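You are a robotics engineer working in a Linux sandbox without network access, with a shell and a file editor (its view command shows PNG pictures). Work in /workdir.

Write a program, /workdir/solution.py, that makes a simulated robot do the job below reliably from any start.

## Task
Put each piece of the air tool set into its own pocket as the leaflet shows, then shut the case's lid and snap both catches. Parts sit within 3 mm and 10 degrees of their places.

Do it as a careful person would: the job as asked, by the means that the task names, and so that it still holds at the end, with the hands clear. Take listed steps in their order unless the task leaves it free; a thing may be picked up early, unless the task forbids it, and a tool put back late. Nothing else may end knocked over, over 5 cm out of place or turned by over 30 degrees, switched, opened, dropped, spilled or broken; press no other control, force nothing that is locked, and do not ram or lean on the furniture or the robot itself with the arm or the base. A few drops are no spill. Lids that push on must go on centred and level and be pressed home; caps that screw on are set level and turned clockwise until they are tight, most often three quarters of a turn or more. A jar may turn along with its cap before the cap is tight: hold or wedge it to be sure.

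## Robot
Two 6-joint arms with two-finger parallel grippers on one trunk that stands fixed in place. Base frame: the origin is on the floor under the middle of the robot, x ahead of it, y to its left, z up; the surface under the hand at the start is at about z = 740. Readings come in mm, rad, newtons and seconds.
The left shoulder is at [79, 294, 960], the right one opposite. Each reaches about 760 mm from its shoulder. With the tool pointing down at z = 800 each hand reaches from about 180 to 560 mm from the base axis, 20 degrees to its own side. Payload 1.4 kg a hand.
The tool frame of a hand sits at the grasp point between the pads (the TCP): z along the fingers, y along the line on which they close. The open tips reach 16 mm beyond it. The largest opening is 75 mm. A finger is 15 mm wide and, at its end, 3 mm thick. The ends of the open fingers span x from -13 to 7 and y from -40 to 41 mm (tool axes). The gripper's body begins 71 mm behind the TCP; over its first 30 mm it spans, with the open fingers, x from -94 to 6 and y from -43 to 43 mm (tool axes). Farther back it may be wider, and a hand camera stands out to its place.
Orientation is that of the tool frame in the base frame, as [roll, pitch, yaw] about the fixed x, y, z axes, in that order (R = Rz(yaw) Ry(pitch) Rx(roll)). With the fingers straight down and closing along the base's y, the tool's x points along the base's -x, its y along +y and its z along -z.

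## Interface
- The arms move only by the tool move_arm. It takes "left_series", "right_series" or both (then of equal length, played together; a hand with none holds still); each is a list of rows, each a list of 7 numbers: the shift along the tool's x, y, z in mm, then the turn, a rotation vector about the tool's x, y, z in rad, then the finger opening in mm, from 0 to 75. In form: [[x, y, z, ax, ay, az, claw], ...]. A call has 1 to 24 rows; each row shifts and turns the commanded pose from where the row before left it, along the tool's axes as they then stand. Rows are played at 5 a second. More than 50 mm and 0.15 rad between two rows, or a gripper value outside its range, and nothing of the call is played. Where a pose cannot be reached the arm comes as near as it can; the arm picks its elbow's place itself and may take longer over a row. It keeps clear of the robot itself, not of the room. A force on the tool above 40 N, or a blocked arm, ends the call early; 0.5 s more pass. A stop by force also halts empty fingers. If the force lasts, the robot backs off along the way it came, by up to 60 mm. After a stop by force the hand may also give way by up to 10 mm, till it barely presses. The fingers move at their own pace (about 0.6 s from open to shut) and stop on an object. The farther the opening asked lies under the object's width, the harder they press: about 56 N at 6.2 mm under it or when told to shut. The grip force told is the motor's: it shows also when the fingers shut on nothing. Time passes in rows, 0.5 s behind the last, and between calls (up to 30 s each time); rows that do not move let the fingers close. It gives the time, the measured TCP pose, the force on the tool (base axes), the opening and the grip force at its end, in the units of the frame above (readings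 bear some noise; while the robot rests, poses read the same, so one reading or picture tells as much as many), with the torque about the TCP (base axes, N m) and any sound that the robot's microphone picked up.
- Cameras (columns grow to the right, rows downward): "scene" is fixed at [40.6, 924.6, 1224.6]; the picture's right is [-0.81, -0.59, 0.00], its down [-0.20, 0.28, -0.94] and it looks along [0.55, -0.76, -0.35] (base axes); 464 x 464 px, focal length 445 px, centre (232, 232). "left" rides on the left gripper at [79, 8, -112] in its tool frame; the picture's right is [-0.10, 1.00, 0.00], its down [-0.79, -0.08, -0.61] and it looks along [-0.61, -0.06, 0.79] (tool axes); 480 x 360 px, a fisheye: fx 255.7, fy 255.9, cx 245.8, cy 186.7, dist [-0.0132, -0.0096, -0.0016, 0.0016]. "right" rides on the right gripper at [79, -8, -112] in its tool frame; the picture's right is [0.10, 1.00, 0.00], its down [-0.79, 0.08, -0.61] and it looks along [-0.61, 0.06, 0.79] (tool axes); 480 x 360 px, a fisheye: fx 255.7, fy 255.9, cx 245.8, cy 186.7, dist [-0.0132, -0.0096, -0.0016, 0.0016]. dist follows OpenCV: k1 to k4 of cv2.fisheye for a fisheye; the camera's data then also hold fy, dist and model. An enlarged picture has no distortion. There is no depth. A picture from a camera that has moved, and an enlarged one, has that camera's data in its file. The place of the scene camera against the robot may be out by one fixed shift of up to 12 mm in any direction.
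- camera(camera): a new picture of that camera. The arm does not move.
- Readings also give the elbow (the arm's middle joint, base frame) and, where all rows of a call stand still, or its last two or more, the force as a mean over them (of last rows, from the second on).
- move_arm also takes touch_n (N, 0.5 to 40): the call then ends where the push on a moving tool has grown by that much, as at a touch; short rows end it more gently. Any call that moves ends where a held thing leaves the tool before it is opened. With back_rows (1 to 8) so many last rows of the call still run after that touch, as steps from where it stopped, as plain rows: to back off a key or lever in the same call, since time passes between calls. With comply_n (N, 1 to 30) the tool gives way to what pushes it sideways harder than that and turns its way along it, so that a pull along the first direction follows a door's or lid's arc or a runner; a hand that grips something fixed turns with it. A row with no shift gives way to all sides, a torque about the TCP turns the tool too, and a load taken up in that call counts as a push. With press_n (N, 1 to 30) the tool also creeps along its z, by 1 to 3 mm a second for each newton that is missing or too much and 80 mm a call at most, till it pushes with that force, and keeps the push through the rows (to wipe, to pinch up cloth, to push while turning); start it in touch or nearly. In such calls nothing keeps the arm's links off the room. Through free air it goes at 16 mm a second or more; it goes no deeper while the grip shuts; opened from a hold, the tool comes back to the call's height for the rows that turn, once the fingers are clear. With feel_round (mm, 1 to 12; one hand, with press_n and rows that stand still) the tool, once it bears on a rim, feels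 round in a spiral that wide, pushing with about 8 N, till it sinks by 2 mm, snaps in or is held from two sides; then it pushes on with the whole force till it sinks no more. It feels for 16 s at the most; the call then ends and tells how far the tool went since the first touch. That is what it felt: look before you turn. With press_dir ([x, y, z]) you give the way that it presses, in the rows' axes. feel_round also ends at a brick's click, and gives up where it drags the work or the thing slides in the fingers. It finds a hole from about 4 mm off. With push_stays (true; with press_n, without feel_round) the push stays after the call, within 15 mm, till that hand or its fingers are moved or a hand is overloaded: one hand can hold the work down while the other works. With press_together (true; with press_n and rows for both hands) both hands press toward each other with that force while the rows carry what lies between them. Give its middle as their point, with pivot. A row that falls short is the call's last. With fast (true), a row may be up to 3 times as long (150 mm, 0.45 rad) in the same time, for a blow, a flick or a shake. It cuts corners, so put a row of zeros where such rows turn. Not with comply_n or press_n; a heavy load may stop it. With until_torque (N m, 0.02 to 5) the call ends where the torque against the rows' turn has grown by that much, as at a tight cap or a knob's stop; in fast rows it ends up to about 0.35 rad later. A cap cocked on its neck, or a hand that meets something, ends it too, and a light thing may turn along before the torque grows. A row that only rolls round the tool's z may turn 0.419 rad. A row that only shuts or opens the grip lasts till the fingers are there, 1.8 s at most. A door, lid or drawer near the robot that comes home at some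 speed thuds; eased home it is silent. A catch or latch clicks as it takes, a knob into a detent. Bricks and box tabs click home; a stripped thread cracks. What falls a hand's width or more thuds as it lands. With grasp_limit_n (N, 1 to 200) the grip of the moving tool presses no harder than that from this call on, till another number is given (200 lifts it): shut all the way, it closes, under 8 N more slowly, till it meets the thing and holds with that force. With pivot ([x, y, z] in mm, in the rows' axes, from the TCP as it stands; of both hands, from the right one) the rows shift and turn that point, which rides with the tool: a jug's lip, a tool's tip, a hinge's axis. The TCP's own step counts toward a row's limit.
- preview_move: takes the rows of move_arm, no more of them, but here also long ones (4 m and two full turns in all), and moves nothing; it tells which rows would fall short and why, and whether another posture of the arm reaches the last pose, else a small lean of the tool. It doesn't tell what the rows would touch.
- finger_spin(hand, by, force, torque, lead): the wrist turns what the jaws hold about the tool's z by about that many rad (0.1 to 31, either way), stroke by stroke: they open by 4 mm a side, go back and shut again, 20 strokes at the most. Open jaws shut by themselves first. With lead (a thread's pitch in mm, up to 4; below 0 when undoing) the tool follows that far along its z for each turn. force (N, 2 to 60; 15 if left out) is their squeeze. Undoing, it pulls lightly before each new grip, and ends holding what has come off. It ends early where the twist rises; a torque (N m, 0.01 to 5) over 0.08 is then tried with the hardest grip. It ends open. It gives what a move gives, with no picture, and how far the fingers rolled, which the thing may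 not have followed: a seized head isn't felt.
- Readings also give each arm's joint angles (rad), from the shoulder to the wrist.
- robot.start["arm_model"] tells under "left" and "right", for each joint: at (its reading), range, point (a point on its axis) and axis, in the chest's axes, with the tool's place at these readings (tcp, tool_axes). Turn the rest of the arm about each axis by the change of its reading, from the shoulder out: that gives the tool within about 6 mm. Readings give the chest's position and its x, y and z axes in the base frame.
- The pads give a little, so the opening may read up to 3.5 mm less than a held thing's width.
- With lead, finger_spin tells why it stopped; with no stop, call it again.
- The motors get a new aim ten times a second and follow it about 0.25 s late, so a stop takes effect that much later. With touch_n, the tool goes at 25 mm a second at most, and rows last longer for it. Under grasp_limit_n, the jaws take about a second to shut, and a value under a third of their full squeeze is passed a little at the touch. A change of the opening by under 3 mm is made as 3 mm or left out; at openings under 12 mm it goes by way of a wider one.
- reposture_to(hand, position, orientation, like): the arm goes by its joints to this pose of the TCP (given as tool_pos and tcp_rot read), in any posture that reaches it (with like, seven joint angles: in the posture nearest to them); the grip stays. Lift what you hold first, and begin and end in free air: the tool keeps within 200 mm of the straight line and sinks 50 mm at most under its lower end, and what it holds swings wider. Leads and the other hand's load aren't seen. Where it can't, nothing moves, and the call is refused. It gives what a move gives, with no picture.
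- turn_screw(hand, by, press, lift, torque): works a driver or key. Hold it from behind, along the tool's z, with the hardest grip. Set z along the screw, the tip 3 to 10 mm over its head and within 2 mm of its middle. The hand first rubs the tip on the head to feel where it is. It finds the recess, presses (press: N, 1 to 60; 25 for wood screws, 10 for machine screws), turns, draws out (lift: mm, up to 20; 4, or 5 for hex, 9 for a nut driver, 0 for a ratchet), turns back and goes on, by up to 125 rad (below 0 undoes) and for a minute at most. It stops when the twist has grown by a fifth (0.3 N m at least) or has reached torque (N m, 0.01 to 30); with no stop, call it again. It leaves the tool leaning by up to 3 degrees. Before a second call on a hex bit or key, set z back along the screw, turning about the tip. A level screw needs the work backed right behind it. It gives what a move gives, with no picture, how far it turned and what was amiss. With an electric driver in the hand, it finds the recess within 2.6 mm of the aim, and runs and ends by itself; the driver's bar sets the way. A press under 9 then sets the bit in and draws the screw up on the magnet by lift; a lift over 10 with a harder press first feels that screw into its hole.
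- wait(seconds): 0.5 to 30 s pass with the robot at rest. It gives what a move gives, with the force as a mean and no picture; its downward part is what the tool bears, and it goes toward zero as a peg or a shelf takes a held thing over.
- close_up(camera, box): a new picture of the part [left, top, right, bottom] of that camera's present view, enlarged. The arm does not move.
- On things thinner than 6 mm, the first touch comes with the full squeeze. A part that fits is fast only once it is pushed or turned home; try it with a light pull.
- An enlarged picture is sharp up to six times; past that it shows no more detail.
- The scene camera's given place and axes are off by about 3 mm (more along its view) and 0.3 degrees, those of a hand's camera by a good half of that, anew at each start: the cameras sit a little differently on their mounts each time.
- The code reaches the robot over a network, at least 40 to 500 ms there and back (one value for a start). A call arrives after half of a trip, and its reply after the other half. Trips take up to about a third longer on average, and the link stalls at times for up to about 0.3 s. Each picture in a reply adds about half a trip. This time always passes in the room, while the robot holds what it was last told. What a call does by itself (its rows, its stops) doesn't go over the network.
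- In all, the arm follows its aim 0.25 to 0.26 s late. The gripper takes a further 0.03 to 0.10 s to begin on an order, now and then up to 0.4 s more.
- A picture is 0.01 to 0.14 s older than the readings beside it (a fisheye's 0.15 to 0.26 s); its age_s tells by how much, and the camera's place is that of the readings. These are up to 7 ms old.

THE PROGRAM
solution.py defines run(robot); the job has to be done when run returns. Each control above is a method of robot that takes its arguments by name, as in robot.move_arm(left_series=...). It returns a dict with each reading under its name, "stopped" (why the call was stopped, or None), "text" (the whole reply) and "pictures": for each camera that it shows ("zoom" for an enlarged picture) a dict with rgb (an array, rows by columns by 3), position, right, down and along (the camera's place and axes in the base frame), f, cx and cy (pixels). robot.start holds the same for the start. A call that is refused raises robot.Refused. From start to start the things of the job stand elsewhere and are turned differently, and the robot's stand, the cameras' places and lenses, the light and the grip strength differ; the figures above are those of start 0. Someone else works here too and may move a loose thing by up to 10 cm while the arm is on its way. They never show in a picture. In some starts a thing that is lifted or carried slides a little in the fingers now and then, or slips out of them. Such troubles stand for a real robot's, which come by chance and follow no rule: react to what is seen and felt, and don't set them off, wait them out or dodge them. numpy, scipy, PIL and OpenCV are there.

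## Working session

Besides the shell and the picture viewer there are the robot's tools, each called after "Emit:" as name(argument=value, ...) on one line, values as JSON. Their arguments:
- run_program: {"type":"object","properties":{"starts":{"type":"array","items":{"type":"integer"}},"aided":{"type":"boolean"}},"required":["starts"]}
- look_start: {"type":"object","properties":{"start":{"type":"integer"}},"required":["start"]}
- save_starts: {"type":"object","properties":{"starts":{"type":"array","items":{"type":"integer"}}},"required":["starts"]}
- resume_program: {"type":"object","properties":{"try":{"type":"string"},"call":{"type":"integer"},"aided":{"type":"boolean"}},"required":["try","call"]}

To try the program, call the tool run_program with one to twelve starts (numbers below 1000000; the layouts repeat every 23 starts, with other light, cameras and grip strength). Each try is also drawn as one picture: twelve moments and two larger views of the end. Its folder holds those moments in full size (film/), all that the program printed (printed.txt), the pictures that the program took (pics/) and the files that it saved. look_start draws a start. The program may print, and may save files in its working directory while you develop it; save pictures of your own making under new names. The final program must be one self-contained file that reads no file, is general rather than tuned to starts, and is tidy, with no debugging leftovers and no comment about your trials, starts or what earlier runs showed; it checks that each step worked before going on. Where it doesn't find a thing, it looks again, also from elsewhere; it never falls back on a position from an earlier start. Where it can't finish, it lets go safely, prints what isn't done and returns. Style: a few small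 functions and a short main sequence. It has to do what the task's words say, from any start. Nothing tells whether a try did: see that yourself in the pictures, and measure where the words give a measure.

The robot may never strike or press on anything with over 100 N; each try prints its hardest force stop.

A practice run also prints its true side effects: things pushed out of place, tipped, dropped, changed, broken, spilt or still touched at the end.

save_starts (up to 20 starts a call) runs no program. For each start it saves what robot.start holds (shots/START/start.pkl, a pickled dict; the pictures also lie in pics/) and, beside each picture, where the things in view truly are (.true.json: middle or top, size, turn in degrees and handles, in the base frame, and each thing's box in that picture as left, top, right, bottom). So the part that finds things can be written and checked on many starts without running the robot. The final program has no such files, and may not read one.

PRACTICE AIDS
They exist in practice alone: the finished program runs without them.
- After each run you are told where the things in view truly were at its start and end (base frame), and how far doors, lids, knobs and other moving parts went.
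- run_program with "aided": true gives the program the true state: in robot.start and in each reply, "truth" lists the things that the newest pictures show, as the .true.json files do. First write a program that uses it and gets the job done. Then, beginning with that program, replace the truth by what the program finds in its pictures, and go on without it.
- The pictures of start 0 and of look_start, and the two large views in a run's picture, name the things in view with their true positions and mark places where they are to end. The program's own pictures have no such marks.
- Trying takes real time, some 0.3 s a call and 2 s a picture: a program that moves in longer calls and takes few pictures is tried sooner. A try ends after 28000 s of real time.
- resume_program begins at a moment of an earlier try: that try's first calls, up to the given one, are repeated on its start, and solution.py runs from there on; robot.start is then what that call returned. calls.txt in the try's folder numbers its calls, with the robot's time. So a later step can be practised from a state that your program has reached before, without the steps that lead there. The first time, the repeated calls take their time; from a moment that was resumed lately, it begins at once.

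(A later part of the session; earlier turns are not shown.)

Emit:
run_program(starts=[118,123,134,116,128,121], aided=true)

```text
start 118: the program ran to its end; ended at 1360 s after 559 calls; force stops 0; side effects: none; picture: runs/067_start118/film.png
truly, at the start (base frame, mm): blow gun middle [587.0, 433.0, 751.0], turned 73.0 degrees; dial gauge middle [532.0, -502.0, 752.0], turned 69.0 degrees; thread tape roll middle [599.0, -269.0, 749.0], turned -98.0 degrees; tire chuck middle [404.0, 255.0, 749.0], turned -105.0 degrees; quick coupler middle [561.0, -339.0, 762.0], turned 75.0 degrees; hex reducer middle [295.0, -235.0, 755.0], turned 32.0 degrees; quick coupler middle [598.0, -196.0, 762.0], turned -28.0 degrees; hex reducer middle [515.0, -302.0, 755.0], turned 20.0 degrees; steel nipple middle [614.0, -84.0, 760.0], turned 102.0 degrees; steel nipple middle [307.0, -481.0, 760.0], turned -85.0 degrees; steel nipple middle [433.0, -281.0, 760.0], turned -90.0 degrees; tee connector middle [464.0, 368.0, 748.0], turned -61.0 degrees; elbow connector middle [343.0, 274.0, 748.0], turned -101.0 degrees; straight connector middle [314.0, 140.0, 748.0], turned -168.0 degrees; left case catch middle [346.0, 85.0, 757.0], turned to 60.0 degrees (shut 0.0, open 60.0); air tool case middle [452.0, 0.0, 752.0], turned -90.0 degrees
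truly, at the end (base frame, mm): blow gun middle [484.0, 63.0, 766.0], turned -90.0 degrees; dial gauge middle [490.0, -39.0, 766.0], turned -89.0 degrees; thread tape roll middle [499.0, -101.0, 767.0], turned -99.0 degrees; tire chuck middle [394.0, 73.0, 768.0], turned -90.0 degrees; quick coupler middle [395.0, -112.0, 770.0], turned 95.0 degrees; hex reducer middle [442.0, -72.0, 772.0], turned 89.0 degrees; quick coupler middle [442.0, -112.0, 770.0], turned -69.0 degrees; hex reducer middle [395.0, -72.0, 772.0], turned 90.0 degrees; steel nipple middle [411.0, -3.0, 774.0], turned 149.0 degrees; steel nipple middle [391.0, -33.0, 774.0], turned 30.0 degrees; steel nipple middle [429.0, -33.0, 774.0], turned -86.0 degrees; tee connector middle [473.0, 40.0, 767.0], turned -90.0 degrees; elbow connector middle [428.0, 36.0, 767.0], turned -90.0 degrees; straight connector middle [425.0, 98.0, 768.0], turned 90.0 degrees
truly, parts that move: left case catch turns from 0 (shut) to 60 (open) degrees: 60 at the start, -0 to 60 on the way, -0 at the end; right case catch turns from 0 (shut) to 60 (open) degrees: 60 at the start, 0.1 to 60 on the way, 0.1 at the end; clear case lid turns from 0 (shut) to 108 (open) degrees: 108 at the start, -0 to 108 on the way, -0 at the end
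PLAN {'rim': 'tire chuck', 'way': 1}
>> The case is packed, shut and snapped.
real 778.57 cpu 183.28 calls 559 pics 241

start 123: the program ran to its end; ended at 1076 s after 522 calls; force stops 0; side effects: none; picture: runs/067_start123/film.png
truly, at the start (base frame, mm): blow gun middle [553.0, 285.0, 751.0], turned -152.0 degrees; dial gauge middle [602.0, -365.0, 752.0], turned 98.0 degrees; thread tape roll middle [408.0, -191.0, 749.0], turned -119.0 degrees; tire chuck middle [417.0, 337.0, 749.0], turned -137.0 degrees; quick coupler middle [320.0, -94.0, 762.0], turned 155.0 degrees; hex reducer middle [294.0, 104.0, 755.0], turned -74.0 degrees; quick coupler middle [379.0, -305.0, 762.0], turned 131.0 degrees; hex reducer middle [324.0, -266.0, 755.0], turned 36.0 degrees; steel nipple middle [677.0, -172.0, 760.0], turned 29.0 degrees; steel nipple middle [309.0, -378.0, 760.0], turned -53.0 degrees; steel nipple middle [525.0, -333.0, 760.0], turned 92.0 degrees; tee connector middle [415.0, 540.0, 748.0], turned 18.0 degrees; elbow connector middle [322.0, 234.0, 748.0], turned 53.0 degrees; straight connector middle [334.0, 446.0, 748.0], turned 26.0 degrees; left case catch middle [346.0, 135.0, 757.0], turned to 60.0 degrees (shut 0.0, open 60.0); air tool case middle [452.0, 50.0, 752.0], turned -90.0 degrees
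truly, at the end (base frame, mm): blow gun middle [484.0, 114.0, 766.0], turned -90.0 degrees; dial gauge middle [490.0, 12.0, 766.0], turned -92.0 degrees; thread tape roll middle [500.0, -51.0, 767.0], turned -138.0 degrees; tire chuck middle [393.0, 124.0, 768.0], turned -90.0 degrees; quick coupler middle [442.0, -62.0, 770.0], turned 156.0 degrees; hex reducer middle [395.0, -23.0, 772.0], turned -150.0 degrees; quick coupler middle [397.0, -61.0, 770.0], turned 131.0 degrees; hex reducer middle [443.0, -21.0, 772.0], turned 90.0 degrees; steel nipple middle [392.0, 16.0, 774.0], turned 88.0 degrees; steel nipple middle [411.0, 49.0, 774.0], turned 30.0 degrees; steel nipple middle [430.0, 16.0, 774.0], turned 151.0 degrees; tee connector middle [473.0, 91.0, 767.0], turned -91.0 degrees; elbow connector middle [429.0, 87.0, 767.0], turned -90.0 degrees; straight connector middle [424.0, 148.0, 768.0], turned -90.0 degrees
truly, parts that move: left case catch turns from 0 (shut) to 60 (open) degrees: 60 at the start, -0 to 60 on the way, -0 at the end; right case catch turns from 0 (shut) to 60 (open) degrees: 60 at the start, -0 to 60 on the way, -0 at the end; clear case lid turns from 0 (shut) to 108 (open) degrees: 108 at the start, -0 to 108 on the way, -0 at the end
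PLAN {'rim': 'tire chuck', 'way': 1}
>> The case is packed, shut and snapped.
real 638.00 cpu 149.20 calls 522 pics 224

start 134: the program ran to its end; ended at 1104 s after 566 calls; force stops 0; side effects: none; picture: runs/067_start134/film.png
truly, at the start (base frame, mm): blow gun middle [671.0, 312.0, 751.0], turned -102.0 degrees; dial gauge middle [727.0, -107.0, 752.0], turned -19.0 degrees; thread tape roll middle [599.0, -257.0, 749.0], turned 152.0 degrees; tire chuck middle [465.0, 335.0, 749.0], turned -99.0 degrees; quick coupler middle [428.0, -299.0, 762.0], turned 84.0 degrees; hex reducer middle [421.0, 12.0, 755.0], turned -112.0 degrees; quick coupler middle [492.0, -426.0, 762.0], turned 145.0 degrees; hex reducer middle [482.0, -290.0, 755.0], turned -138.0 degrees; steel nipple middle [419.0, -175.0, 760.0], turned -147.0 degrees; steel nipple middle [676.0, -189.0, 760.0], turned 16.0 degrees; steel nipple middle [580.0, -365.0, 760.0], turned -3.0 degrees; tee connector middle [442.0, 203.0, 748.0], turned -112.0 degrees; elbow connector middle [526.0, 299.0, 748.0], turned -150.0 degrees; straight connector middle [567.0, 374.0, 748.0], turned 86.0 degrees; right case catch middle [446.0, -85.0, 757.0], turned to 60.0 degrees (shut 0.0, open 60.0)
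truly, at the end (base frame, mm): blow gun middle [581.0, 67.0, 766.0], turned -90.0 degrees; dial gauge middle [587.0, -35.0, 766.0], turned -89.0 degrees; thread tape roll middle [598.0, -97.0, 767.0], turned 175.0 degrees; tire chuck middle [491.0, 76.0, 768.0], turned -89.0 degrees; quick coupler middle [493.0, -109.0, 770.0], turned 105.0 degrees; hex reducer middle [494.0, -68.0, 772.0], turned -150.0 degrees; quick coupler middle [540.0, -108.0, 770.0], turned -175.0 degrees; hex reducer middle [540.0, -68.0, 772.0], turned -151.0 degrees; steel nipple middle [527.0, -30.0, 774.0], turned -148.0 degrees; steel nipple middle [507.0, 1.0, 774.0], turned 92.0 degrees; steel nipple middle [489.0, -31.0, 774.0], turned 32.0 degrees; tee connector middle [570.0, 45.0, 767.0], turned -89.0 degrees; elbow connector middle [526.0, 39.0, 767.0], turned -90.0 degrees; straight connector middle [521.0, 101.0, 768.0], turned 90.0 degrees
truly, parts that move: right case catch turns from 0 (shut) to 60 (open) degrees: 60 at the start, 0.1 to 60 on the way, 0.1 at the end; left case catch turns from 0 (shut) to 60 (open) degrees: 60 at the start, 0.1 to 60 on the way, 0.1 at the end; clear case lid turns from 0 (shut) to 108 (open) degrees: 108 at the start, -0 to 108 on the way, -0 at the end
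PLAN {'rim': 'tire chuck', 'way': -1}
>> The case is packed, shut and snapped.
real 727.21 cpu 169.01 calls 566 pics 229

start 116: the program ran to its end; ended at 2503 s after 895 calls; force stops 0; side effects: none; picture: runs/067_start116/film.png
truly, at the start (base frame, mm): blow gun middle [652.0, 335.0, 751.0], turned 128.0 degrees; dial gauge middle [663.0, -10.0, 752.0], turned -78.0 degrees; thread tape roll middle [521.0, -217.0, 749.0], turned -163.0 degrees; tire chuck middle [369.0, 268.0, 749.0], turned -107.0 degrees; quick coupler middle [625.0, -122.0, 762.0], turned 101.0 degrees; hex reducer middle [561.0, -404.0, 755.0], turned -12.0 degrees; quick coupler middle [622.0, -395.0, 762.0], turned -26.0 degrees; hex reducer middle [346.0, -238.0, 755.0], turned 37.0 degrees; steel nipple middle [605.0, -195.0, 760.0], turned -5.0 degrees; steel nipple middle [354.0, 47.0, 760.0], turned 75.0 degrees; steel nipple middle [373.0, -100.0, 760.0], turned -105.0 degrees; tee connector middle [652.0, 494.0, 748.0], turned -143.0 degrees; elbow connector middle [446.0, 402.0, 748.0], turned -1.0 degrees; straight connector middle [492.0, 334.0, 748.0], turned -88.0 degrees; left case catch middle [396.0, 135.0, 757.0], turned to 60.0 degrees (shut 0.0, open 60.0); air tool case middle [502.0, 50.0, 752.0], turned -90.0 degrees
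truly, at the end (base frame, mm): blow gun middle [527.0, 117.0, 766.0], turned -90.0 degrees; dial gauge middle [533.0, 15.0, 766.0], turned -90.0 degrees; thread tape roll middle [544.0, -47.0, 767.0], turned -137.0 degrees; tire chuck middle [436.0, 127.0, 768.0], turned -90.0 degrees; quick coupler middle [488.0, -58.0, 770.0], turned 81.0 degrees; hex reducer middle [440.0, -20.0, 772.0], turned 31.0 degrees; quick coupler middle [440.0, -59.0, 770.0], turned 18.0 degrees; hex reducer middle [486.0, -19.0, 772.0], turned 91.0 degrees; steel nipple middle [454.0, 51.0, 774.0], turned 31.0 degrees; steel nipple middle [435.0, 20.0, 774.0], turned 33.0 degrees; steel nipple middle [473.0, 20.0, 774.0], turned -88.0 degrees; tee connector middle [515.0, 94.0, 767.0], turned -90.0 degrees; elbow connector middle [471.0, 90.0, 767.0], turned -90.0 degrees; straight connector middle [467.0, 152.0, 768.0], turned -90.0 degrees
truly, parts that move: left case catch turns from 0 (shut) to 60 (open) degrees: 60 at the start, -0 to 60 on the way, -0 at the end; right case catch turns from 0 (shut) to 60 (open) degrees: 60 at the start, -0 to 60 on the way, -0 at the end; clear case lid turns from 0 (shut) to 108 (open) degrees: 108 at the start, -0 to 108 on the way, -0 at the end
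PLAN {'rim': 'tire chuck', 'way': -1}
>> Setback: the fingers missed the hex reducer.
>> The case is packed, shut and snapped.
real 1601.69 cpu 675.23 calls 895 pics 356

start 128: the program ran to its end; ended at 1028 s after 525 calls; force stops 0; side effects: none; picture: runs/067_start128/film.png
truly, at the start (base frame, mm): blow gun middle [700.0, 273.0, 751.0], turned 144.0 degrees; dial gauge middle [469.0, -226.0, 752.0], turned -9.0 degrees; thread tape roll middle [623.0, -481.0, 749.0], turned 123.0 degrees; tire chuck middle [441.0, 254.0, 749.0], turned -129.0 degrees; quick coupler middle [448.0, -357.0, 762.0], turned -140.0 degrees; hex reducer middle [612.0, -201.0, 755.0], turned -118.0 degrees; quick coupler middle [553.0, -248.0, 762.0], turned 87.0 degrees; hex reducer middle [433.0, -460.0, 755.0], turned -176.0 degrees; steel nipple middle [578.0, -356.0, 760.0], turned -57.0 degrees; steel nipple middle [718.0, -228.0, 760.0], turned -136.0 degrees; steel nipple middle [701.0, -375.0, 760.0], turned -174.0 degrees; tee connector middle [574.0, 215.0, 748.0], turned 45.0 degrees; elbow connector middle [531.0, 306.0, 748.0], turned -85.0 degrees; straight connector middle [476.0, 365.0, 748.0], turned 33.0 degrees; left case catch middle [446.0, 85.0, 757.0], turned to 60.0 degrees (shut 0.0, open 60.0); right case catch middle [446.0, -85.0, 757.0], turned to 60.0 degrees (shut 0.0, open 60.0)
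truly, at the end (base frame, mm): blow gun middle [584.0, 64.0, 766.0], turned -90.0 degrees; dial gauge middle [589.0, -39.0, 766.0], turned -90.0 degrees; thread tape roll middle [600.0, -102.0, 767.0], turned 163.0 degrees; tire chuck middle [493.0, 72.0, 768.0], turned -90.0 degrees; quick coupler middle [542.0, -112.0, 770.0], turned -100.0 degrees; hex reducer middle [496.0, -72.0, 772.0], turned -150.0 degrees; quick coupler middle [495.0, -113.0, 770.0], turned 107.0 degrees; hex reducer middle [542.0, -73.0, 772.0], turned -150.0 degrees; steel nipple middle [529.0, -34.0, 774.0], turned -31.0 degrees; steel nipple middle [510.0, -3.0, 774.0], turned -90.0 degrees; steel nipple middle [491.0, -33.0, 774.0], turned -90.0 degrees; tee connector middle [573.0, 41.0, 767.0], turned -90.0 degrees; elbow connector middle [530.0, 36.0, 767.0], turned -90.0 degrees; straight connector middle [526.0, 98.0, 768.0], turned 90.0 degrees
truly, parts that move: left case catch turns from 0 (shut) to 60 (open) degrees: 60 at the start, 0.1 to 60 on the way, 0.1 at the end; right case catch turns from 0 (shut) to 60 (open) degrees: 60 at the start, -0 to 60 on the way, -0 at the end; clear case lid turns from 0 (shut) to 108 (open) degrees: 108 at the start, -0 to 108 on the way, -0 at the end
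PLAN {'rim': 'tire chuck', 'way': 1}
>> The case is packed, shut and snapped.
real 625.49 cpu 167.45 calls 525 pics 216

start 121: the program ran to its end; ended at 1199 s after 523 calls; force stops 0; side effects: none; picture: runs/067_start121/film.png
truly, at the start (base frame, mm): blow gun middle [536.0, 332.0, 751.0], turned -91.0 degrees; dial gauge middle [515.0, -217.0, 752.0], turned 17.0 degrees; thread tape roll middle [312.0, -278.0, 749.0], turned 111.0 degrees; tire chuck middle [305.0, 332.0, 749.0], turned -122.0 degrees; quick coupler middle [393.0, -267.0, 762.0], turned -136.0 degrees; hex reducer middle [612.0, -107.0, 755.0], turned -156.0 degrees; quick coupler middle [513.0, -296.0, 762.0], turned -78.0 degrees; hex reducer middle [574.0, -395.0, 755.0], turned -133.0 degrees; steel nipple middle [247.0, 104.0, 760.0], turned -113.0 degrees; steel nipple middle [451.0, -215.0, 760.0], turned 69.0 degrees; steel nipple middle [515.0, -120.0, 760.0], turned -40.0 degrees; tee connector middle [462.0, 446.0, 748.0], turned -54.0 degrees; elbow connector middle [490.0, 530.0, 748.0], turned -7.0 degrees; straight connector middle [433.0, 304.0, 748.0], turned 123.0 degrees; left case catch middle [296.0, 135.0, 757.0], turned to 60.0 degrees (shut 0.0, open 60.0); air tool case middle [402.0, 50.0, 752.0], turned -90.0 degrees
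truly, at the end (base frame, mm): blow gun middle [434.0, 115.0, 766.0], turned -90.0 degrees; dial gauge middle [439.0, 11.0, 766.0], turned -89.0 degrees; thread tape roll middle [451.0, -53.0, 767.0], turned -128.0 degrees; tire chuck middle [342.0, 122.0, 768.0], turned -90.0 degrees; quick coupler middle [347.0, -62.0, 770.0], turned -136.0 degrees; hex reducer middle [346.0, -23.0, 772.0], turned 150.0 degrees; quick coupler middle [392.0, -62.0, 770.0], turned -37.0 degrees; hex reducer middle [393.0, -22.0, 772.0], turned -90.0 degrees; steel nipple middle [380.0, 18.0, 774.0], turned -150.0 degrees; steel nipple middle [361.0, 48.0, 774.0], turned 151.0 degrees; steel nipple middle [342.0, 17.0, 774.0], turned -30.0 degrees; tee connector middle [422.0, 90.0, 767.0], turned -89.0 degrees; elbow connector middle [379.0, 87.0, 767.0], turned -90.0 degrees; straight connector middle [375.0, 148.0, 768.0], turned 90.0 degrees
truly, parts that move: left case catch turns from 0 (shut) to 60 (open) degrees: 60 at the start, -0 to 60 on the way, -0 at the end; right case catch turns from 0 (shut) to 60 (open) degrees: 60 at the start, -0 to 60 on the way, -0 at the end; clear case lid turns from 0 (shut) to 108 (open) degrees: 108 at the start, -0 to 108 on the way, -0 at the end
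PLAN {'rim': 'tire chuck', 'way': -1}
>> Setback: the tire chuck slipped out of the jaws.
>> Setback: the dial gauge slipped out of the jaws.
>> The case is packed, shut and snapped.
real 681.85 cpu 159.54 calls 523 pics 226
```

```bash
cd /workdir; X="reply: None" W=200 ./n 067_start116 330 800 | grep -av "load pic\|case met" | head -120
```

```text
[335] SEATED pic 139 tape roll views 1 base 0 met 0.99 rise -0.00 d 0.68 mid [ 45.8 -101.8 3. ] TRUE [ 49. -102. 3.] yaw -52 tilt 0 
[340] RELOCATE pic 141 left met 0.97 [507.7 47.5] 0.33 lid 108.00 [108.0]
[342] TAB pic 142 left [ 3.8 0.1 -3.3] met 0.91
[346] SWING left 108.00 8 gap 49.90
[356] REPOSTURE [335.1, 38.5, 815.8] [338.4, 38.8, 816.7] None
[358] DRAWN 80.00 of 80.00 [447.4 40.8] true None
[358] SWING left 8 2 gap 49.90
[359] SWING left 2 8 gap 49.90
[374] DRAWN 0 of 0 [503.9 47.6] true None
[374] SWING left 8 108.00 gap 49.90
[382] RELOCATE pic 144 left met 0.95 [500.6 48.4] 0.56 lid 108.00 [108.0]
[386] RELOCATE pic 146 left met 0.95 [501.2 47.9] 0.53 lid 108.00 [108.0]
[388] TAB pic 147 left [ 3.4 1.3 -3. ] met 0.92
[392] SWING left 108.00 8 gap 49.90
[403] DRAWN 80.00 of 80.00 [429.6 43.1] true None
[403] SWING left 8 2 gap 49.90
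[407] again pic 148 dial gauge (array([ 2.5, -2.1, 0. ]), 0)
[407] PICK dial gauge right [669.4 -14.5 752.1] z0 -0.05 yaw 42 pitch -56 tilt 1 w 50 t 973.70
[415] SET DOWN [ 547.8 -255.3] -30.00 tilt 0
[420] SWING left 2 8 gap 49.90
[437] DRAWN 0 of 0 [504.4 48.8] true None
[437] SWING left 8 108.00 gap 49.90
[445] RELOCATE pic 153 left met 0.96 [501.7 50.6] 0.86 lid 108.00 [108.0]
[449] again pic 155 dial gauge False
[451] again pic 156 dial gauge (array([0.4, 0.4, 0. ]), 0)
[451] PICK dial gauge right [ 474.8 -277.4 752.1] z0 0.01 yaw 9 pitch -28 tilt 1 w 50 t 1077.30
[457] INSERT yaw 40 pitch -29 q [0.56, 1.18, 0.81, 0.65, 1.5, -0.13] z -9.50
[471] SEATED pic 164 dial gauge views 1 base 0 met 0.91 rise -0.00 d 1.83 mid [ 35.3 -37.8 2.5] TRUE [ 38. -38. 2.] yaw 0 tilt 0 case 
[473] again pic 165 hex reducer (array([0.3, 0.4, 0. ]), -1)
[473] PICK hex reducer right [ 348.7 -240.9 755. ] z0 -0.00 yaw 8 pitch -15 tilt 0 w 20.60 t 1122.70
[479] INSERT yaw 61 pitch -15 q [0.56, 1.13, 0.86, 0.91, 1.45, -0.48] z -6.35
[487] SEATED pic 170 hex reducer views 1 base 0 met 1.00 rise -0.00 d 0.74 mid [-11.7 -71.8 8. ] TRUE [ -8. -72. 8.] yaw 181 tilt 0 cas
[490] again pic 172 hex reducer False
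[496] JUDGE pic 175 hex reducer [ 618.4 -132.3 748. ] False [(0.99, 2), (0.96, 8), (0.95, 5)] loose [] TRUE [487.0, -19.0, 772.0] 0
[498] SUSPECTS pic 176 hex reducer [ 618.4 -132.3 748. ] [(1.01, 147), (0.95, 44), (0.9, 122)] [array([ 617.8, -130.7, 754.8]), array([544.3, -58.1, 775. ]), array([485.5, -73.2, 779.7]), array([570.,
[504] JUDGE pic 179 hex reducer [ 617.8 -130.7 754.8] False [(0.94, 11), (0.92, 12), (0.9, 14)] loose [] TRUE [487.0, -19.0, 772.0] 0
[510] JUDGE pic 182 hex reducer [544.3 -58.1 775. ] True [(0.94, 115), (0.91, 114), (0.83, 114)] loose [(array([550.5, -51.7, 781.5]), 115)] TRUE [487.0, -19.0, 772.0] 0
[511] PICK tape roll right [549. -50.5 767. ] z0 18.00 yaw 31 pitch -28 tilt 0 w 48 t 1240.60
[518] SET DOWN [ 528.6 -250. ] 0.00 tilt 0
[524] PICK hex reducer right [550.5 -51.7 781.5] z0 47.92 yaw 7 pitch -28 tilt 115 w 20.60 t 1279.50
[531] >> Setback: the fingers missed the hex reducer.
[536] RELOCATE pic 188 right met 0.95 [502.3 49.5] 0.81 lid 108.00 [108.0]
[542] JUDGE pic 191 hex reducer [550.5 -51.7 772. ] False [(0.7, 127), (0.69, 80), (0.68, 80)] loose [] TRUE [487.0, -19.0, 772.0] 0
[544] SUSPECTS pic 192 hex reducer [550.5 -51.7 772. ] [(0.96, 28), (0.9, 25), (0.76, 63)] [array([ 617.8, -126. , 756.3]), array([487.8, -27.4, 778.8]), array([440.9, -68. , 779.7])]
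[550] JUDGE pic 195 hex reducer [ 617.8 -126. 756.3] False [(1.01, 17), (0.99, 16), (0.9, 16)] loose [] TRUE [487.0, -19.0, 772.0] 0
[557] JUDGE pic 198 hex reducer [487.8 -27.4 778.8] False [(0.58, 31), (0.52, 33), (0.46, 32)] loose [] TRUE [487.0, -19.0, 772.0] 0
[565] JUDGE pic 201 hex reducer [440.9 -68. 779.7] False [(0.46, 157), (0.43, 100), (0.31, 39)] loose [] TRUE [487.0, -19.0, 772.0] 0
[568] SUSPECTS pic 202 hex reducer [480. 0. 750.] [(1.08, 27), (0.84, 82), (0.81, 121)] [array([486.2, -18.2, 778.7])]
[574] JUDGE pic 205 hex reducer [486.2 -18.2 778.7] False [(0.61, 48), (0.28, 146), (0.23, 52)] loose [] TRUE [487.0, -19.0, 772.0] 0
[576] SUSPECTS pic 206 hex reducer [660. 0. 750.] [(1.06, 88), (0.9, 134), (0.83, 105)] [array([ 625.4, -120.4, 744.6]), array([576.6, 133.2, 772.7])]
[583] JUDGE pic 209 hex reducer [ 625.4 -120.4 744.6] False [(1.09, 3), (1.07, 3), (1.0, 1)] loose [] TRUE [487.0, -19.0, 772.0] 0
[590] JUDGE pic 212 hex reducer [576.6 133.2 772.7] False [(0.74, 127), (0.72, 123), (0.71, 113)] loose [] TRUE [487.0, -19.0, 772.0] 0
[593] SUSPECTS pic 213 hex reducer [ 480. -180. 750.] [(1.49, 144), (1.28, 18), (1.04, 43)] [array([483.3, -35.3, 784.1]), array([411.2, -54.7, 754. ]), array([438.3, -72.7, 779.1]), array([ 530.6, -2
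[599] JUDGE pic 216 hex reducer [483.3 -35.3 784.1] False [(0.7, 33), (0.54, 40), (0.35, 158)] loose [] TRUE [487.0, -19.0, 772.0] 0
[605] JUDGE pic 219 hex reducer [411.2 -54.7 754. ] False [(0.65, 111), (0.62, 100), (0.58, 127)] loose [] TRUE [487.0, -19.0, 772.0] 0
[611] JUDGE pic 222 hex reducer [438.3 -72.7 779.1] False [(0.64, 133), (0.62, 91), (0.61, 103)] loose [] TRUE [487.0, -19.0, 772.0] 0
[617] JUDGE pic 225 hex reducer [ 530.6 -243.6 761.4] False [(0.79, 146), (0.78, 146), (0.76, 145)] loose [] TRUE [561.0, -404.0, 755.0] 0
[623] JUDGE pic 228 hex reducer [467.2 -93.3 749.8] False [(0.77, 146), (0.71, 87), (0.67, 87)] loose [] TRUE [487.0, -19.0, 772.0] 0
[629] JUDGE pic 231 hex reducer [537.6 -55.7 775.5] False [(0.56, 75), (0.54, 79), (0.54, 84)] loose [] TRUE [487.0, -19.0, 772.0] 0
[631] SUSPECTS pic 232 hex reducer [ 660. -180. 750.] [(1.1, 96), (0.87, 15), (0.59, 94)] [array([ 619.1, -130.7, 745.4]), array([558.9, -94.3, 751.7])]
[637] JUDGE pic 235 hex reducer [ 619.1 -130.7 745.4] False [(0.92, 18), (0.86, 17), (0.85, 16)] loose [] TRUE [487.0, -19.0, 772.0] 0
[643] JUDGE pic 238 hex reducer [558.9 -94.3 751.7] False [(0.53, 90), (0.38, 115), (0.37, 126)] loose [] TRUE [487.0, -19.0, 772.0] 0
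[649] JUDGE pic 241 hex reducer [558.8 -54.7 772. ] False [(0.74, 81), (0.74, 85), (0.67, 128)] loose [] TRUE [487.0, -19.0, 772.0] 0
[655] JUDGE pic 244 hex reducer [503.8 -55.5 772. ] False [(0.74, 33), (0.68, 33), (0.6, 101)] loose [] TRUE [487.0, -19.0, 772.0] 0
[662] JUDGE pic 247 hex reducer [557.8 15.3 772. ] False [(0.68, 76), (0.64, 14), (0.62, 46)] loose [] TRUE [487.0, -19.0, 772.0] 0
[668] JUDGE pic 250 hex reducer [502.8 14.5 772. ] False [(0.56, 123), (0.48, 148), (0.41, 141)] loose [] TRUE [487.0, -19.0, 772.0] 0
[675] JUDGE pic 253 hex reducer [448.8 -56.2 772. ] False [(0.43, 157), (0.38, 32), (0.33, 33)] loose [] TRUE [487.0, -19.0, 772.0] 0
[682] JUDGE pic 256 hex reducer [447.8 13.8 772. ] False [(0.41, 143), (0.41, 55), (0.38, 63)] loose [] TRUE [487.0, -19.0, 772.0] 0
[688] JUDGE pic 259 hex reducer [556.9 85.3 772. ] False [(0.43, 158), (0.34, 49), (0.3, 23)] loose [] TRUE [487.0, -19.0, 772.0] 0
[694] JUDGE pic 262 hex reducer [501.9 84.5 772. ] False [(0.64, 107), (0.6, 26), (0.55, 20)] loose [] TRUE [487.0, -19.0, 772.0] 0
[700] JUDGE pic 265 hex reducer [446.9 83.8 772. ] False [(0.34, 103), (0.28, 137), (0.26, 52)] loose [] TRUE [487.0, -19.0, 772.0] 0
[702] SUSPECTS pic 266 hex reducer [480. 180. 750.] [(1.06, 63), (1.05, 64), (0.9, 101)] [array([476.9, 91.4, 777.9]), array([520. , 88.8, 775.2])]
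[708] JUDGE pic 269 hex reducer [476.9 91.4 777.9] False [(0.46, 92), (0.46, 128), (0.39, 19)] loose [] TRUE [487.0, -19.0, 772.0] 0
[714] JUDGE pic 272 hex reducer [520. 88.8 775.2] False [(0.61, 155), (0.59, 161), (0.58, 33)] loose [] TRUE [487.0, -19.0, 772.0] 0
[716] SUSPECTS pic 273 hex reducer [300. 0. 750.] [(0.57, 114), (0.45, 114), (0.45, 111)] [array([425.3, 72.1, 748.2])]
[722] JUDGE pic 276 hex reducer [425.3 72.1 748.2] False [(0.61, 84), (0.51, 84), (0.46, 114)] loose [] TRUE [487.0, -19.0, 772.0] 0
[724] SUSPECTS pic 277 hex reducer [660. 180. 750.] [(0.86, 110), (0.83, 112), (0.8, 77)] []
[727] SUSPECTS pic 278 hex reducer [ 300. -180. 750.] [] [array([425. , -63.8, 750.4])]
[733] JUDGE pic 281 hex reducer [425. -63.8 750.4] False [(0.69, 90), (0.67, 90), (0.66, 90)] loose [] TRUE [487.0, -19.0, 772.0] 0
[735] SUSPECTS pic 282 hex reducer [ 480. -360. 750.] [] [array([ 563. , -408.7, 751.1]), array([ 525.1, -242.7, 762.6])]
[741] JUDGE pic 285 hex reducer [ 563. -408.7 751.1] True [(1.77, 1), (1.77, 1), (1.76, 1)] loose [] TRUE [561.0, -404.0, 755.0] 0
[743] again pic 286 hex reducer (array([-0.4, 0.4, 0. ]), 1)
[743] PICK hex reducer right [ 560.3 -409.7 755. ] z0 0.00 yaw 19 pitch -28 tilt 0 w 20.60 t 2177.30
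[749] INSERT yaw 61 pitch -29 q [0.57, 0.76, 1.64, 0.29, 1.34, -0.44] z -5.88
[757] SEATED pic 291 hex reducer views 1 base 0 met 1.00 rise -0.00 d 0.70 mid [-58.5 -71.9 8. ] TRUE [-55. -73. 8.] yaw 121 tilt 0 cas
[759] again pic 292 quick coupler (array([-0.7, -1. , 0. ]), 0)
[759] PICK quick coupler right [ 627.4 -126.6 762. ] z0 0.00 yaw 40 pitch -44 tilt 0 w 25.40 t 2212.20
[765] INSERT yaw 21 pitch -44 q [0.53, 0.68, 1.9, -0.18, 1.69, 0.12] z -15.50
[775] SEATED pic 298 quick coupler views 1 base 0 met 0.90 rise -0.00 d 0.13 mid [ -11.7 -111.9 6.5] TRUE [ -7. -111. 6.] yaw 171 tilt 0 
[777] again pic 299 quick coupler (array([ 0.9, -0.3, 0. ]), 0)
[777] PICK quick coupler right [ 623.2 -400.7 762. ] z0 0.00 yaw -10 pitch -28 tilt 0 w 25.40 t 2248.00
[784] INSERT yaw 31 pitch -27 q [0.55, 0.67, 1.76, 0.23, 1.58, 0.01] z -15.50
[794] SEATED pic 305 quick coupler views 1 base 0 met 0.71 rise 0.00 d 0.85 mid [ -58.5 -111.9 6.5] TRUE [ -55. -112. 6.] yaw 109 tilt 0 
```

```bash
cd /workdir; X="reply: None" W=200 ./n 066_start131 400 830 | grep -av "load pic\|case met" | head -100
```

```text
[401] INSERT yaw 110 pitch 0 q [0.45, 0.75, 1.61, 0.79, 1.58, -1.46] z -6.00
[409] SEATED pic 170 tape roll views 1 base 0 met 1.00 rise -0.00 d 0.85 mid [ 45.8 -101.8 3. ] TRUE [ 50. -101. 3.] yaw 150 tilt 0 
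[412] again pic 171 dial gauge (array([-4.3, 2.7, 0. ]), 0)
[412] PICK dial gauge right [ 455.7 -555.4 752. ] z0 0.03 yaw -85 pitch -28 tilt 0 w 50 t 873.80
[418] INSERT yaw 59 pitch -28 q [0.44, 0.63, 1.86, 0.24, 1.31, -0.53] z -9.50
[427] SEATED pic 176 dial gauge views 1 base 0 met 0.83 rise -0.00 d 1.05 mid [ 35.3 -37.8 2.5] TRUE [ 38. -38. 2.] yaw -2 tilt 0 case
[429] again pic 177 hex reducer (array([0.1, 1. , 0. ]), 0)
[429] PICK hex reducer right [ 405.1 -245.4 755. ] z0 0.00 yaw 21 pitch -15 tilt 0 w 20.60 t 906.80
[434] reply: stopped in row 6 (right hand): the held thing left the tool; the commanded pose is now the measured one ['stopped in row 6 (right hand): the held thing left the tool; the commanded pose i
[434] >> Setback: the hex reducer slipped out of the jaws.
[439] RELOCATE pic 180 right met 0.86 [404.8 -46.8] -0.20 lid 108.00 [108.0]
[445] JUDGE pic 183 hex reducer [ 405.8 -245.4 748. ] False [(0.78, 158), (0.6, 94), (0.38, 142)] loose [] TRUE [471.0, -296.0, 755.0] 0
[447] SUSPECTS pic 184 hex reducer [ 405.8 -245.4 748. ] [(0.98, 128), (0.94, 132), (0.92, 167)] [array([ 466. , -292.7, 753.8]), array([ 507.4, -210.2, 757.2]), array([ 449.2, -142.6, 780.7])]
[453] JUDGE pic 187 hex reducer [ 466. -292.7 753.8] False [(1.2, 0), (1.19, 1), (0.9, 130)] loose [] TRUE [471.0, -296.0, 755.0] 0
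[459] JUDGE pic 190 hex reducer [ 507.4 -210.2 757.2] False [(0.59, 158), (0.55, 165), (0.53, 86)] loose [] TRUE [483.0, -231.0, 835.0] 14
[465] JUDGE pic 193 hex reducer [ 449.2 -142.6 780.7] False [(0.8, 125), (0.72, 118), (0.71, 118)] loose [] TRUE [428.0, -168.0, 858.0] 14
[467] SUSPECTS pic 194 hex reducer [ 480. -180. 750.] [(1.1, 7), (1.09, 7), (1.05, 162)] [array([ 470. , -291.6, 756.4]), array([ 565.9, -131.4, 760.4]), array([ 391.3, -159.8, 777.1]), array([ 346.8,
[473] JUDGE pic 197 hex reducer [ 470. -291.6 756.4] False [(1.31, 1), (1.28, 1), (0.88, 157)] loose [] TRUE [471.0, -296.0, 755.0] 0
[479] JUDGE pic 200 hex reducer [ 565.9 -131.4 760.4] False [] loose [] TRUE [471.0, -296.0, 755.0] 0
[485] JUDGE pic 203 hex reducer [ 391.3 -159.8 777.1] False [(0.86, 108), (0.76, 117), (0.75, 164)] loose [] TRUE [372.0, -187.0, 855.0] 14
[491] NOT SEATED pic 206 hex reducer views 3 base 235 met 0.25 rise -5.57 d 5.62 mid [-58.5 -71.8 8. ] TRUE [ -69. -101. 90.] yaw 93 tilt 14 
[491] JUDGE pic 206 hex reducer [ 346.8 -122. 777.3] False [(0.5, 88), (0.46, 62), (0.46, 157)] loose [] TRUE [331.0, -151.0, 854.0] 14
[497] JUDGE pic 209 hex reducer [ 452.9 -138.9 777.6] False [(0.67, 131), (0.66, 123), (0.65, 118)] loose [] TRUE [433.0, -165.0, 853.0] 14
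[503] JUDGE pic 212 hex reducer [ 532. -145.6 749.8] False [(0.32, 92), (0.29, 87), (0.28, 86)] loose [] TRUE [471.0, -296.0, 755.0] 0
[505] SUSPECTS pic 213 hex reducer [ 300. -180. 750.] [(1.14, 78), (1.13, 130), (1.06, 169)] [array([ 367.9, -127.6, 772.5]), array([ 443.9, -159.9, 779. ])]
[511] NOT SEATED pic 216 hex reducer views 3 base 236 met 0.20 rise -1.15 d 1.81 mid [-11.7 -71.8 8. ] TRUE [ -49. -107. 85.] yaw 90 tilt 13 
[511] NOT SEATED pic 216 hex reducer views 3 base 236 met 0.23 rise -0.25 d 2.05 mid [-58.5 -71.8 8. ] TRUE [ -49. -107. 85.] yaw 90 tilt 13 
[511] JUDGE pic 216 hex reducer [ 367.9 -127.6 772.5] False [(0.55, 171), (0.43, 16), (0.41, 135)] loose [] TRUE [351.0, -157.0, 849.0] 13
[517] JUDGE pic 219 hex reducer [ 443.9 -159.9 779. ] False [(0.8, 115), (0.78, 155), (0.77, 147)] loose [] TRUE [423.0, -185.0, 856.0] 14
[519] SUSPECTS pic 220 hex reducer [ 480. -360. 750.] [] [array([ 467.3, -298.2, 755.9]), array([ 582.6, -350.7, 757.1]), array([ 542.9, -345.4, 749.7])]
[525] JUDGE pic 223 hex reducer [ 467.3 -298.2 755.9] False [(1.29, 0), (1.28, 1), (1.27, 0)] loose [] TRUE [471.0, -296.0, 755.0] 0
[531] JUDGE pic 226 hex reducer [ 582.6 -350.7 757.1] False [(0.28, 159), (0.27, 92)] loose [] TRUE [555.0, -363.0, 833.0] 14
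[537] JUDGE pic 229 hex reducer [ 542.9 -345.4 749.7] False [(0.83, 151), (0.69, 99), (0.36, 93)] loose [] TRUE [515.0, -359.0, 825.0] 14
[539] SUSPECTS pic 230 hex reducer [ 300. -360. 750.] [] [array([ 399.5, -365.7, 759.1]), array([ 361.1, -355.6, 750.9])]
[545] JUDGE pic 233 hex reducer [ 399.5 -365.7 759.1] False [(0.45, 165), (0.41, 28), (0.38, 169)] loose [] TRUE [370.0, -378.0, 835.0] 14
[551] JUDGE pic 236 hex reducer [ 361.1 -355.6 750.9] False [(0.86, 164), (0.76, 144), (0.75, 149)] loose [] TRUE [331.0, -368.0, 827.0] 13
[557] JUDGE pic 239 hex reducer [ 404.4 -151.8 772. ] False [(0.85, 113), (0.83, 112), (0.78, 150)] loose [] TRUE [384.0, -180.0, 848.0] 13
[563] JUDGE pic 242 hex reducer [ 459.4 -152. 772. ] False [(0.72, 121), (0.61, 123), (0.55, 110)] loose [] TRUE [438.0, -178.0, 848.0] 13
[569] JUDGE pic 245 hex reducer [ 349.4 -151.6 772. ] False [(0.46, 154), (0.45, 161), (0.31, 13)] loose [] TRUE [331.0, -181.0, 848.0] 13
[575] JUDGE pic 248 hex reducer [404.7 -81.8 772. ] False [(0.42, 52), (0.37, 90), (0.36, 56)] loose [] TRUE [388.0, -113.0, 848.0] 13
[581] JUDGE pic 251 hex reducer [459.7 -82. 772. ] False [(0.55, 124), (0.34, 89), (0.33, 91)] loose [] TRUE [440.0, -112.0, 848.0] 13
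[587] JUDGE pic 254 hex reducer [349.7 -81.6 772. ] False [(0.78, 150), (0.39, 37), (0.39, 69)] loose [] TRUE [336.0, -114.0, 849.0] 13
[589] SUSPECTS pic 255 hex reducer [480. 0. 750.] [(1.03, 149), (0.97, 90), (0.92, 71)] [array([558.9, 79.3, 756.5]), array([492.5, 31.4, 775.1]), array([378.4, -9.4, 778. ]), array([431.5, -16.3, 771
[596] JUDGE pic 258 hex reducer [558.9 79.3 756.5] False [] loose [] TRUE [471.0, -296.0, 755.0] 0
[602] JUDGE pic 261 hex reducer [492.5 31.4 775.1] False [(0.65, 88), (0.56, 73), (0.35, 95)] loose [] TRUE [471.0, -296.0, 755.0] 0
[609] JUDGE pic 264 hex reducer [378.4 -9.4 778. ] False [(0.68, 120), (0.54, 145), (0.5, 30)] loose [] TRUE [366.0, -44.0, 853.0] 12
[615] JUDGE pic 267 hex reducer [431.5 -16.3 771.9] False [(0.47, 86), (0.28, 91), (0.19, 70)] loose [] TRUE [417.0, -49.0, 847.0] 13
[617] SUSPECTS pic 268 hex reducer [ 660. -180. 750.] [] [array([ 812.6, -124.2, 749.8]), array([725.6, -58.8, 749.5])]
[621] JUDGE pic 270 hex reducer [ 812.6 -124.2 749.8] False [] loose [] TRUE [719.0, -203.0, 823.0] 44
[623] JUDGE pic 271 hex reducer [725.6 -58.8 749.5] False [] loose [] TRUE [640.0, -219.0, 826.0] 43
[625] SUSPECTS pic 272 hex reducer [300. 0. 750.] [(1.29, 159), (1.15, 74), (1.1, 86)] [array([334.7, 70.6, 775.2]), array([369.8, 38.6, 777.9]), array([327.9, 42.3, 780.3])]
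[632] JUDGE pic 275 hex reducer [334.7 70.6 775.2] False [(0.79, 59), (0.5, 102), (0.48, 103)] loose [] TRUE [471.0, -296.0, 755.0] 0
[638] JUDGE pic 278 hex reducer [369.8 38.6 777.9] False [(0.52, 15), (0.51, 11), (0.48, 109)] loose [] TRUE [471.0, -296.0, 755.0] 0
[644] JUDGE pic 281 hex reducer [327.9 42.3 780.3] False [(0.77, 90), (0.7, 98), (0.69, 84)] loose [] TRUE [471.0, -296.0, 755.0] 0
[648] SUSPECTS pic 282 hex reducer [ 660. -360. 750.] [] [array([ 814.3, -354.8, 772.8]), array([ 797.4, -334.2, 758.6]), array([ 766.3, -341.7, 749.7])]
[652] JUDGE pic 284 hex reducer [ 814.3 -354.8 772.8] False [] loose [] TRUE [670.0, -416.0, 899.0] 30
[656] JUDGE pic 286 hex reducer [ 797.4 -334.2 758.6] False [] loose [] TRUE [660.0, -450.0, 839.0] 43
[662] JUDGE pic 289 hex reducer [ 766.3 -341.7 749.7] False [] loose [] TRUE [674.0, -418.0, 829.0] 44
[664] SUSPECTS pic 290 hex reducer [ 480. -540. 750.] [] [array([ 589.5, -577.2, 750.6]), array([ 540.9, -568.8, 750.9])]
[670] JUDGE pic 293 hex reducer [ 589.5 -577.2 750.6] False [] loose [] TRUE [519.0, -594.0, 873.0] 14
[676] JUDGE pic 296 hex reducer [ 540.9 -568.8 750.9] True [(0.98, 145), (0.88, 144), (0.81, 122)] loose [(array([ 547.7, -560.1, 800.6]), 145)] TRUE [511.0, -571.0, 825.0] 13
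[678] again pic 297 hex reducer False
[685] JUDGE pic 300 hex reducer [ 547.7 -560.1 748. ] True [(1.8, 92), (1.8, 92), (1.79, 92)] loose [(array([ 554.5, -530. , 750.4]), 90)] TRUE [559.0, -532.0, 750.0] 90
[687] again pic 301 hex reducer (array([ 0.8, -0.5, 0. ]), 0)
[687] PICK hex reducer right [ 555.3 -530.5 750.4] z0 10.99 yaw 34 pitch -13 tilt 92 w 13.20 t 1882.30
[695] >> Setback: the fingers missed the hex reducer.
[700] RELOCATE pic 304 right met 0.93 [405.1 -46.9] -0.24 lid 108.00 [108.0]
[706] JUDGE pic 307 hex reducer [ 555.3 -530.5 748. ] True [(1.73, 91), (1.73, 91), (1.73, 91)] loose [(array([ 553.3, -529. , 750.4]), 90)] TRUE [557.0, -531.0, 750.0] 90
[708] again pic 308 hex reducer (array([ 0.6, -0.5, 0. ]), 0)
[708] PICK hex reducer right [ 553.8 -529.5 750.4] z0 10.98 yaw 35 pitch -13 tilt 92 w 13.20 t 1948.10
[716] SET DOWN [ 497.5 -483. ] 150.00 tilt 90
[723] again pic 312 hex reducer (array([-1.9, 0.2, 0. ]), 0)
[723] PICK hex reducer right [ 503.1 -469.8 751.3] z0 10.72 yaw 48 pitch 30 tilt 88 w 13.20 t 1986.40
[731] SET DOWN [ 505. -415.] 88.40 tilt 0
[738] again pic 316 hex reducer (array([-1.7, -0.1, 0. ]), 1)
[738] PICK hex reducer right [ 470.4 -294. 755. ] z0 -0.00 yaw 8 pitch -15 tilt 0 w 20.60 t 2019.80
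[744] INSERT yaw 0 pitch -15 q [0.5, 0.54, 1.96, 0.4, 1.7, 0.48] z -7.00
[756] SEATED pic 323 hex reducer views 1 base 0 met 0.99 rise -0.00 d 0.69 mid [-11.7 -71.9 8. ] TRUE [ -9. -72. 8.] yaw 240 tilt 0 cas
[758] again pic 324 hex reducer (array([0.2, 0.5, 0. ]), -2)
[758] PICK hex reducer right [ 505.2 -414.5 755. ] z0 0.00 yaw -33 pitch -15 tilt 0 w 20.60 t 2054.80
[765] INSERT yaw 59 pitch -15 q [0.54, 0.42, 2.16, 0.32, 1.45, -0.47] z -5.38
[779] SEATED pic 331 hex reducer views 1 base 0 met 1.00 rise 0.00 d 0.85 mid [-58.5 -71.8 8. ] TRUE [-56. -72. 8.] yaw 60 tilt 0 case
[781] again pic 332 quick coupler (array([-0.5, 0.6, 0. ]), 0)
[781] PICK quick coupler right [ 367.1 -401.2 762. ] z0 0.00 yaw -20 pitch 0 tilt 0 w 25.40 t 2097.60
[787] INSERT yaw 20 pitch 0 q [0.38, 0.69, 1.71, 0.75, 1.57, 0.04] z -15.50
[797] SEATED pic 338 quick coupler views 1 base 0 met 0.85 rise -0.00 d 0.91 mid [ -11.7 -111.9 6.5] TRUE [ -10. -112. 6.] yaw 214 tilt 0 
[799] again pic 339 quick coupler (array([-3.9, 0.6, 0. ]), 0)
[799] PICK quick coupler right [ 252.2 -504.2 762. ] z0 0.00 yaw -50 pitch 0 tilt 0 w 25.40 t 2130.00
[806] INSERT yaw 10 pitch -1 q [0.41, 0.56, 1.93, 0.67, 1.57, 0.24] z -15.50
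[816] SEATED pic 345 quick coupler views 1 base 0 met 0.76 rise 0.00 d 0.94 mid [ -58.5 -111.9 6.5] TRUE [ -56. -113. 6.] yaw 174 tilt 0 
```

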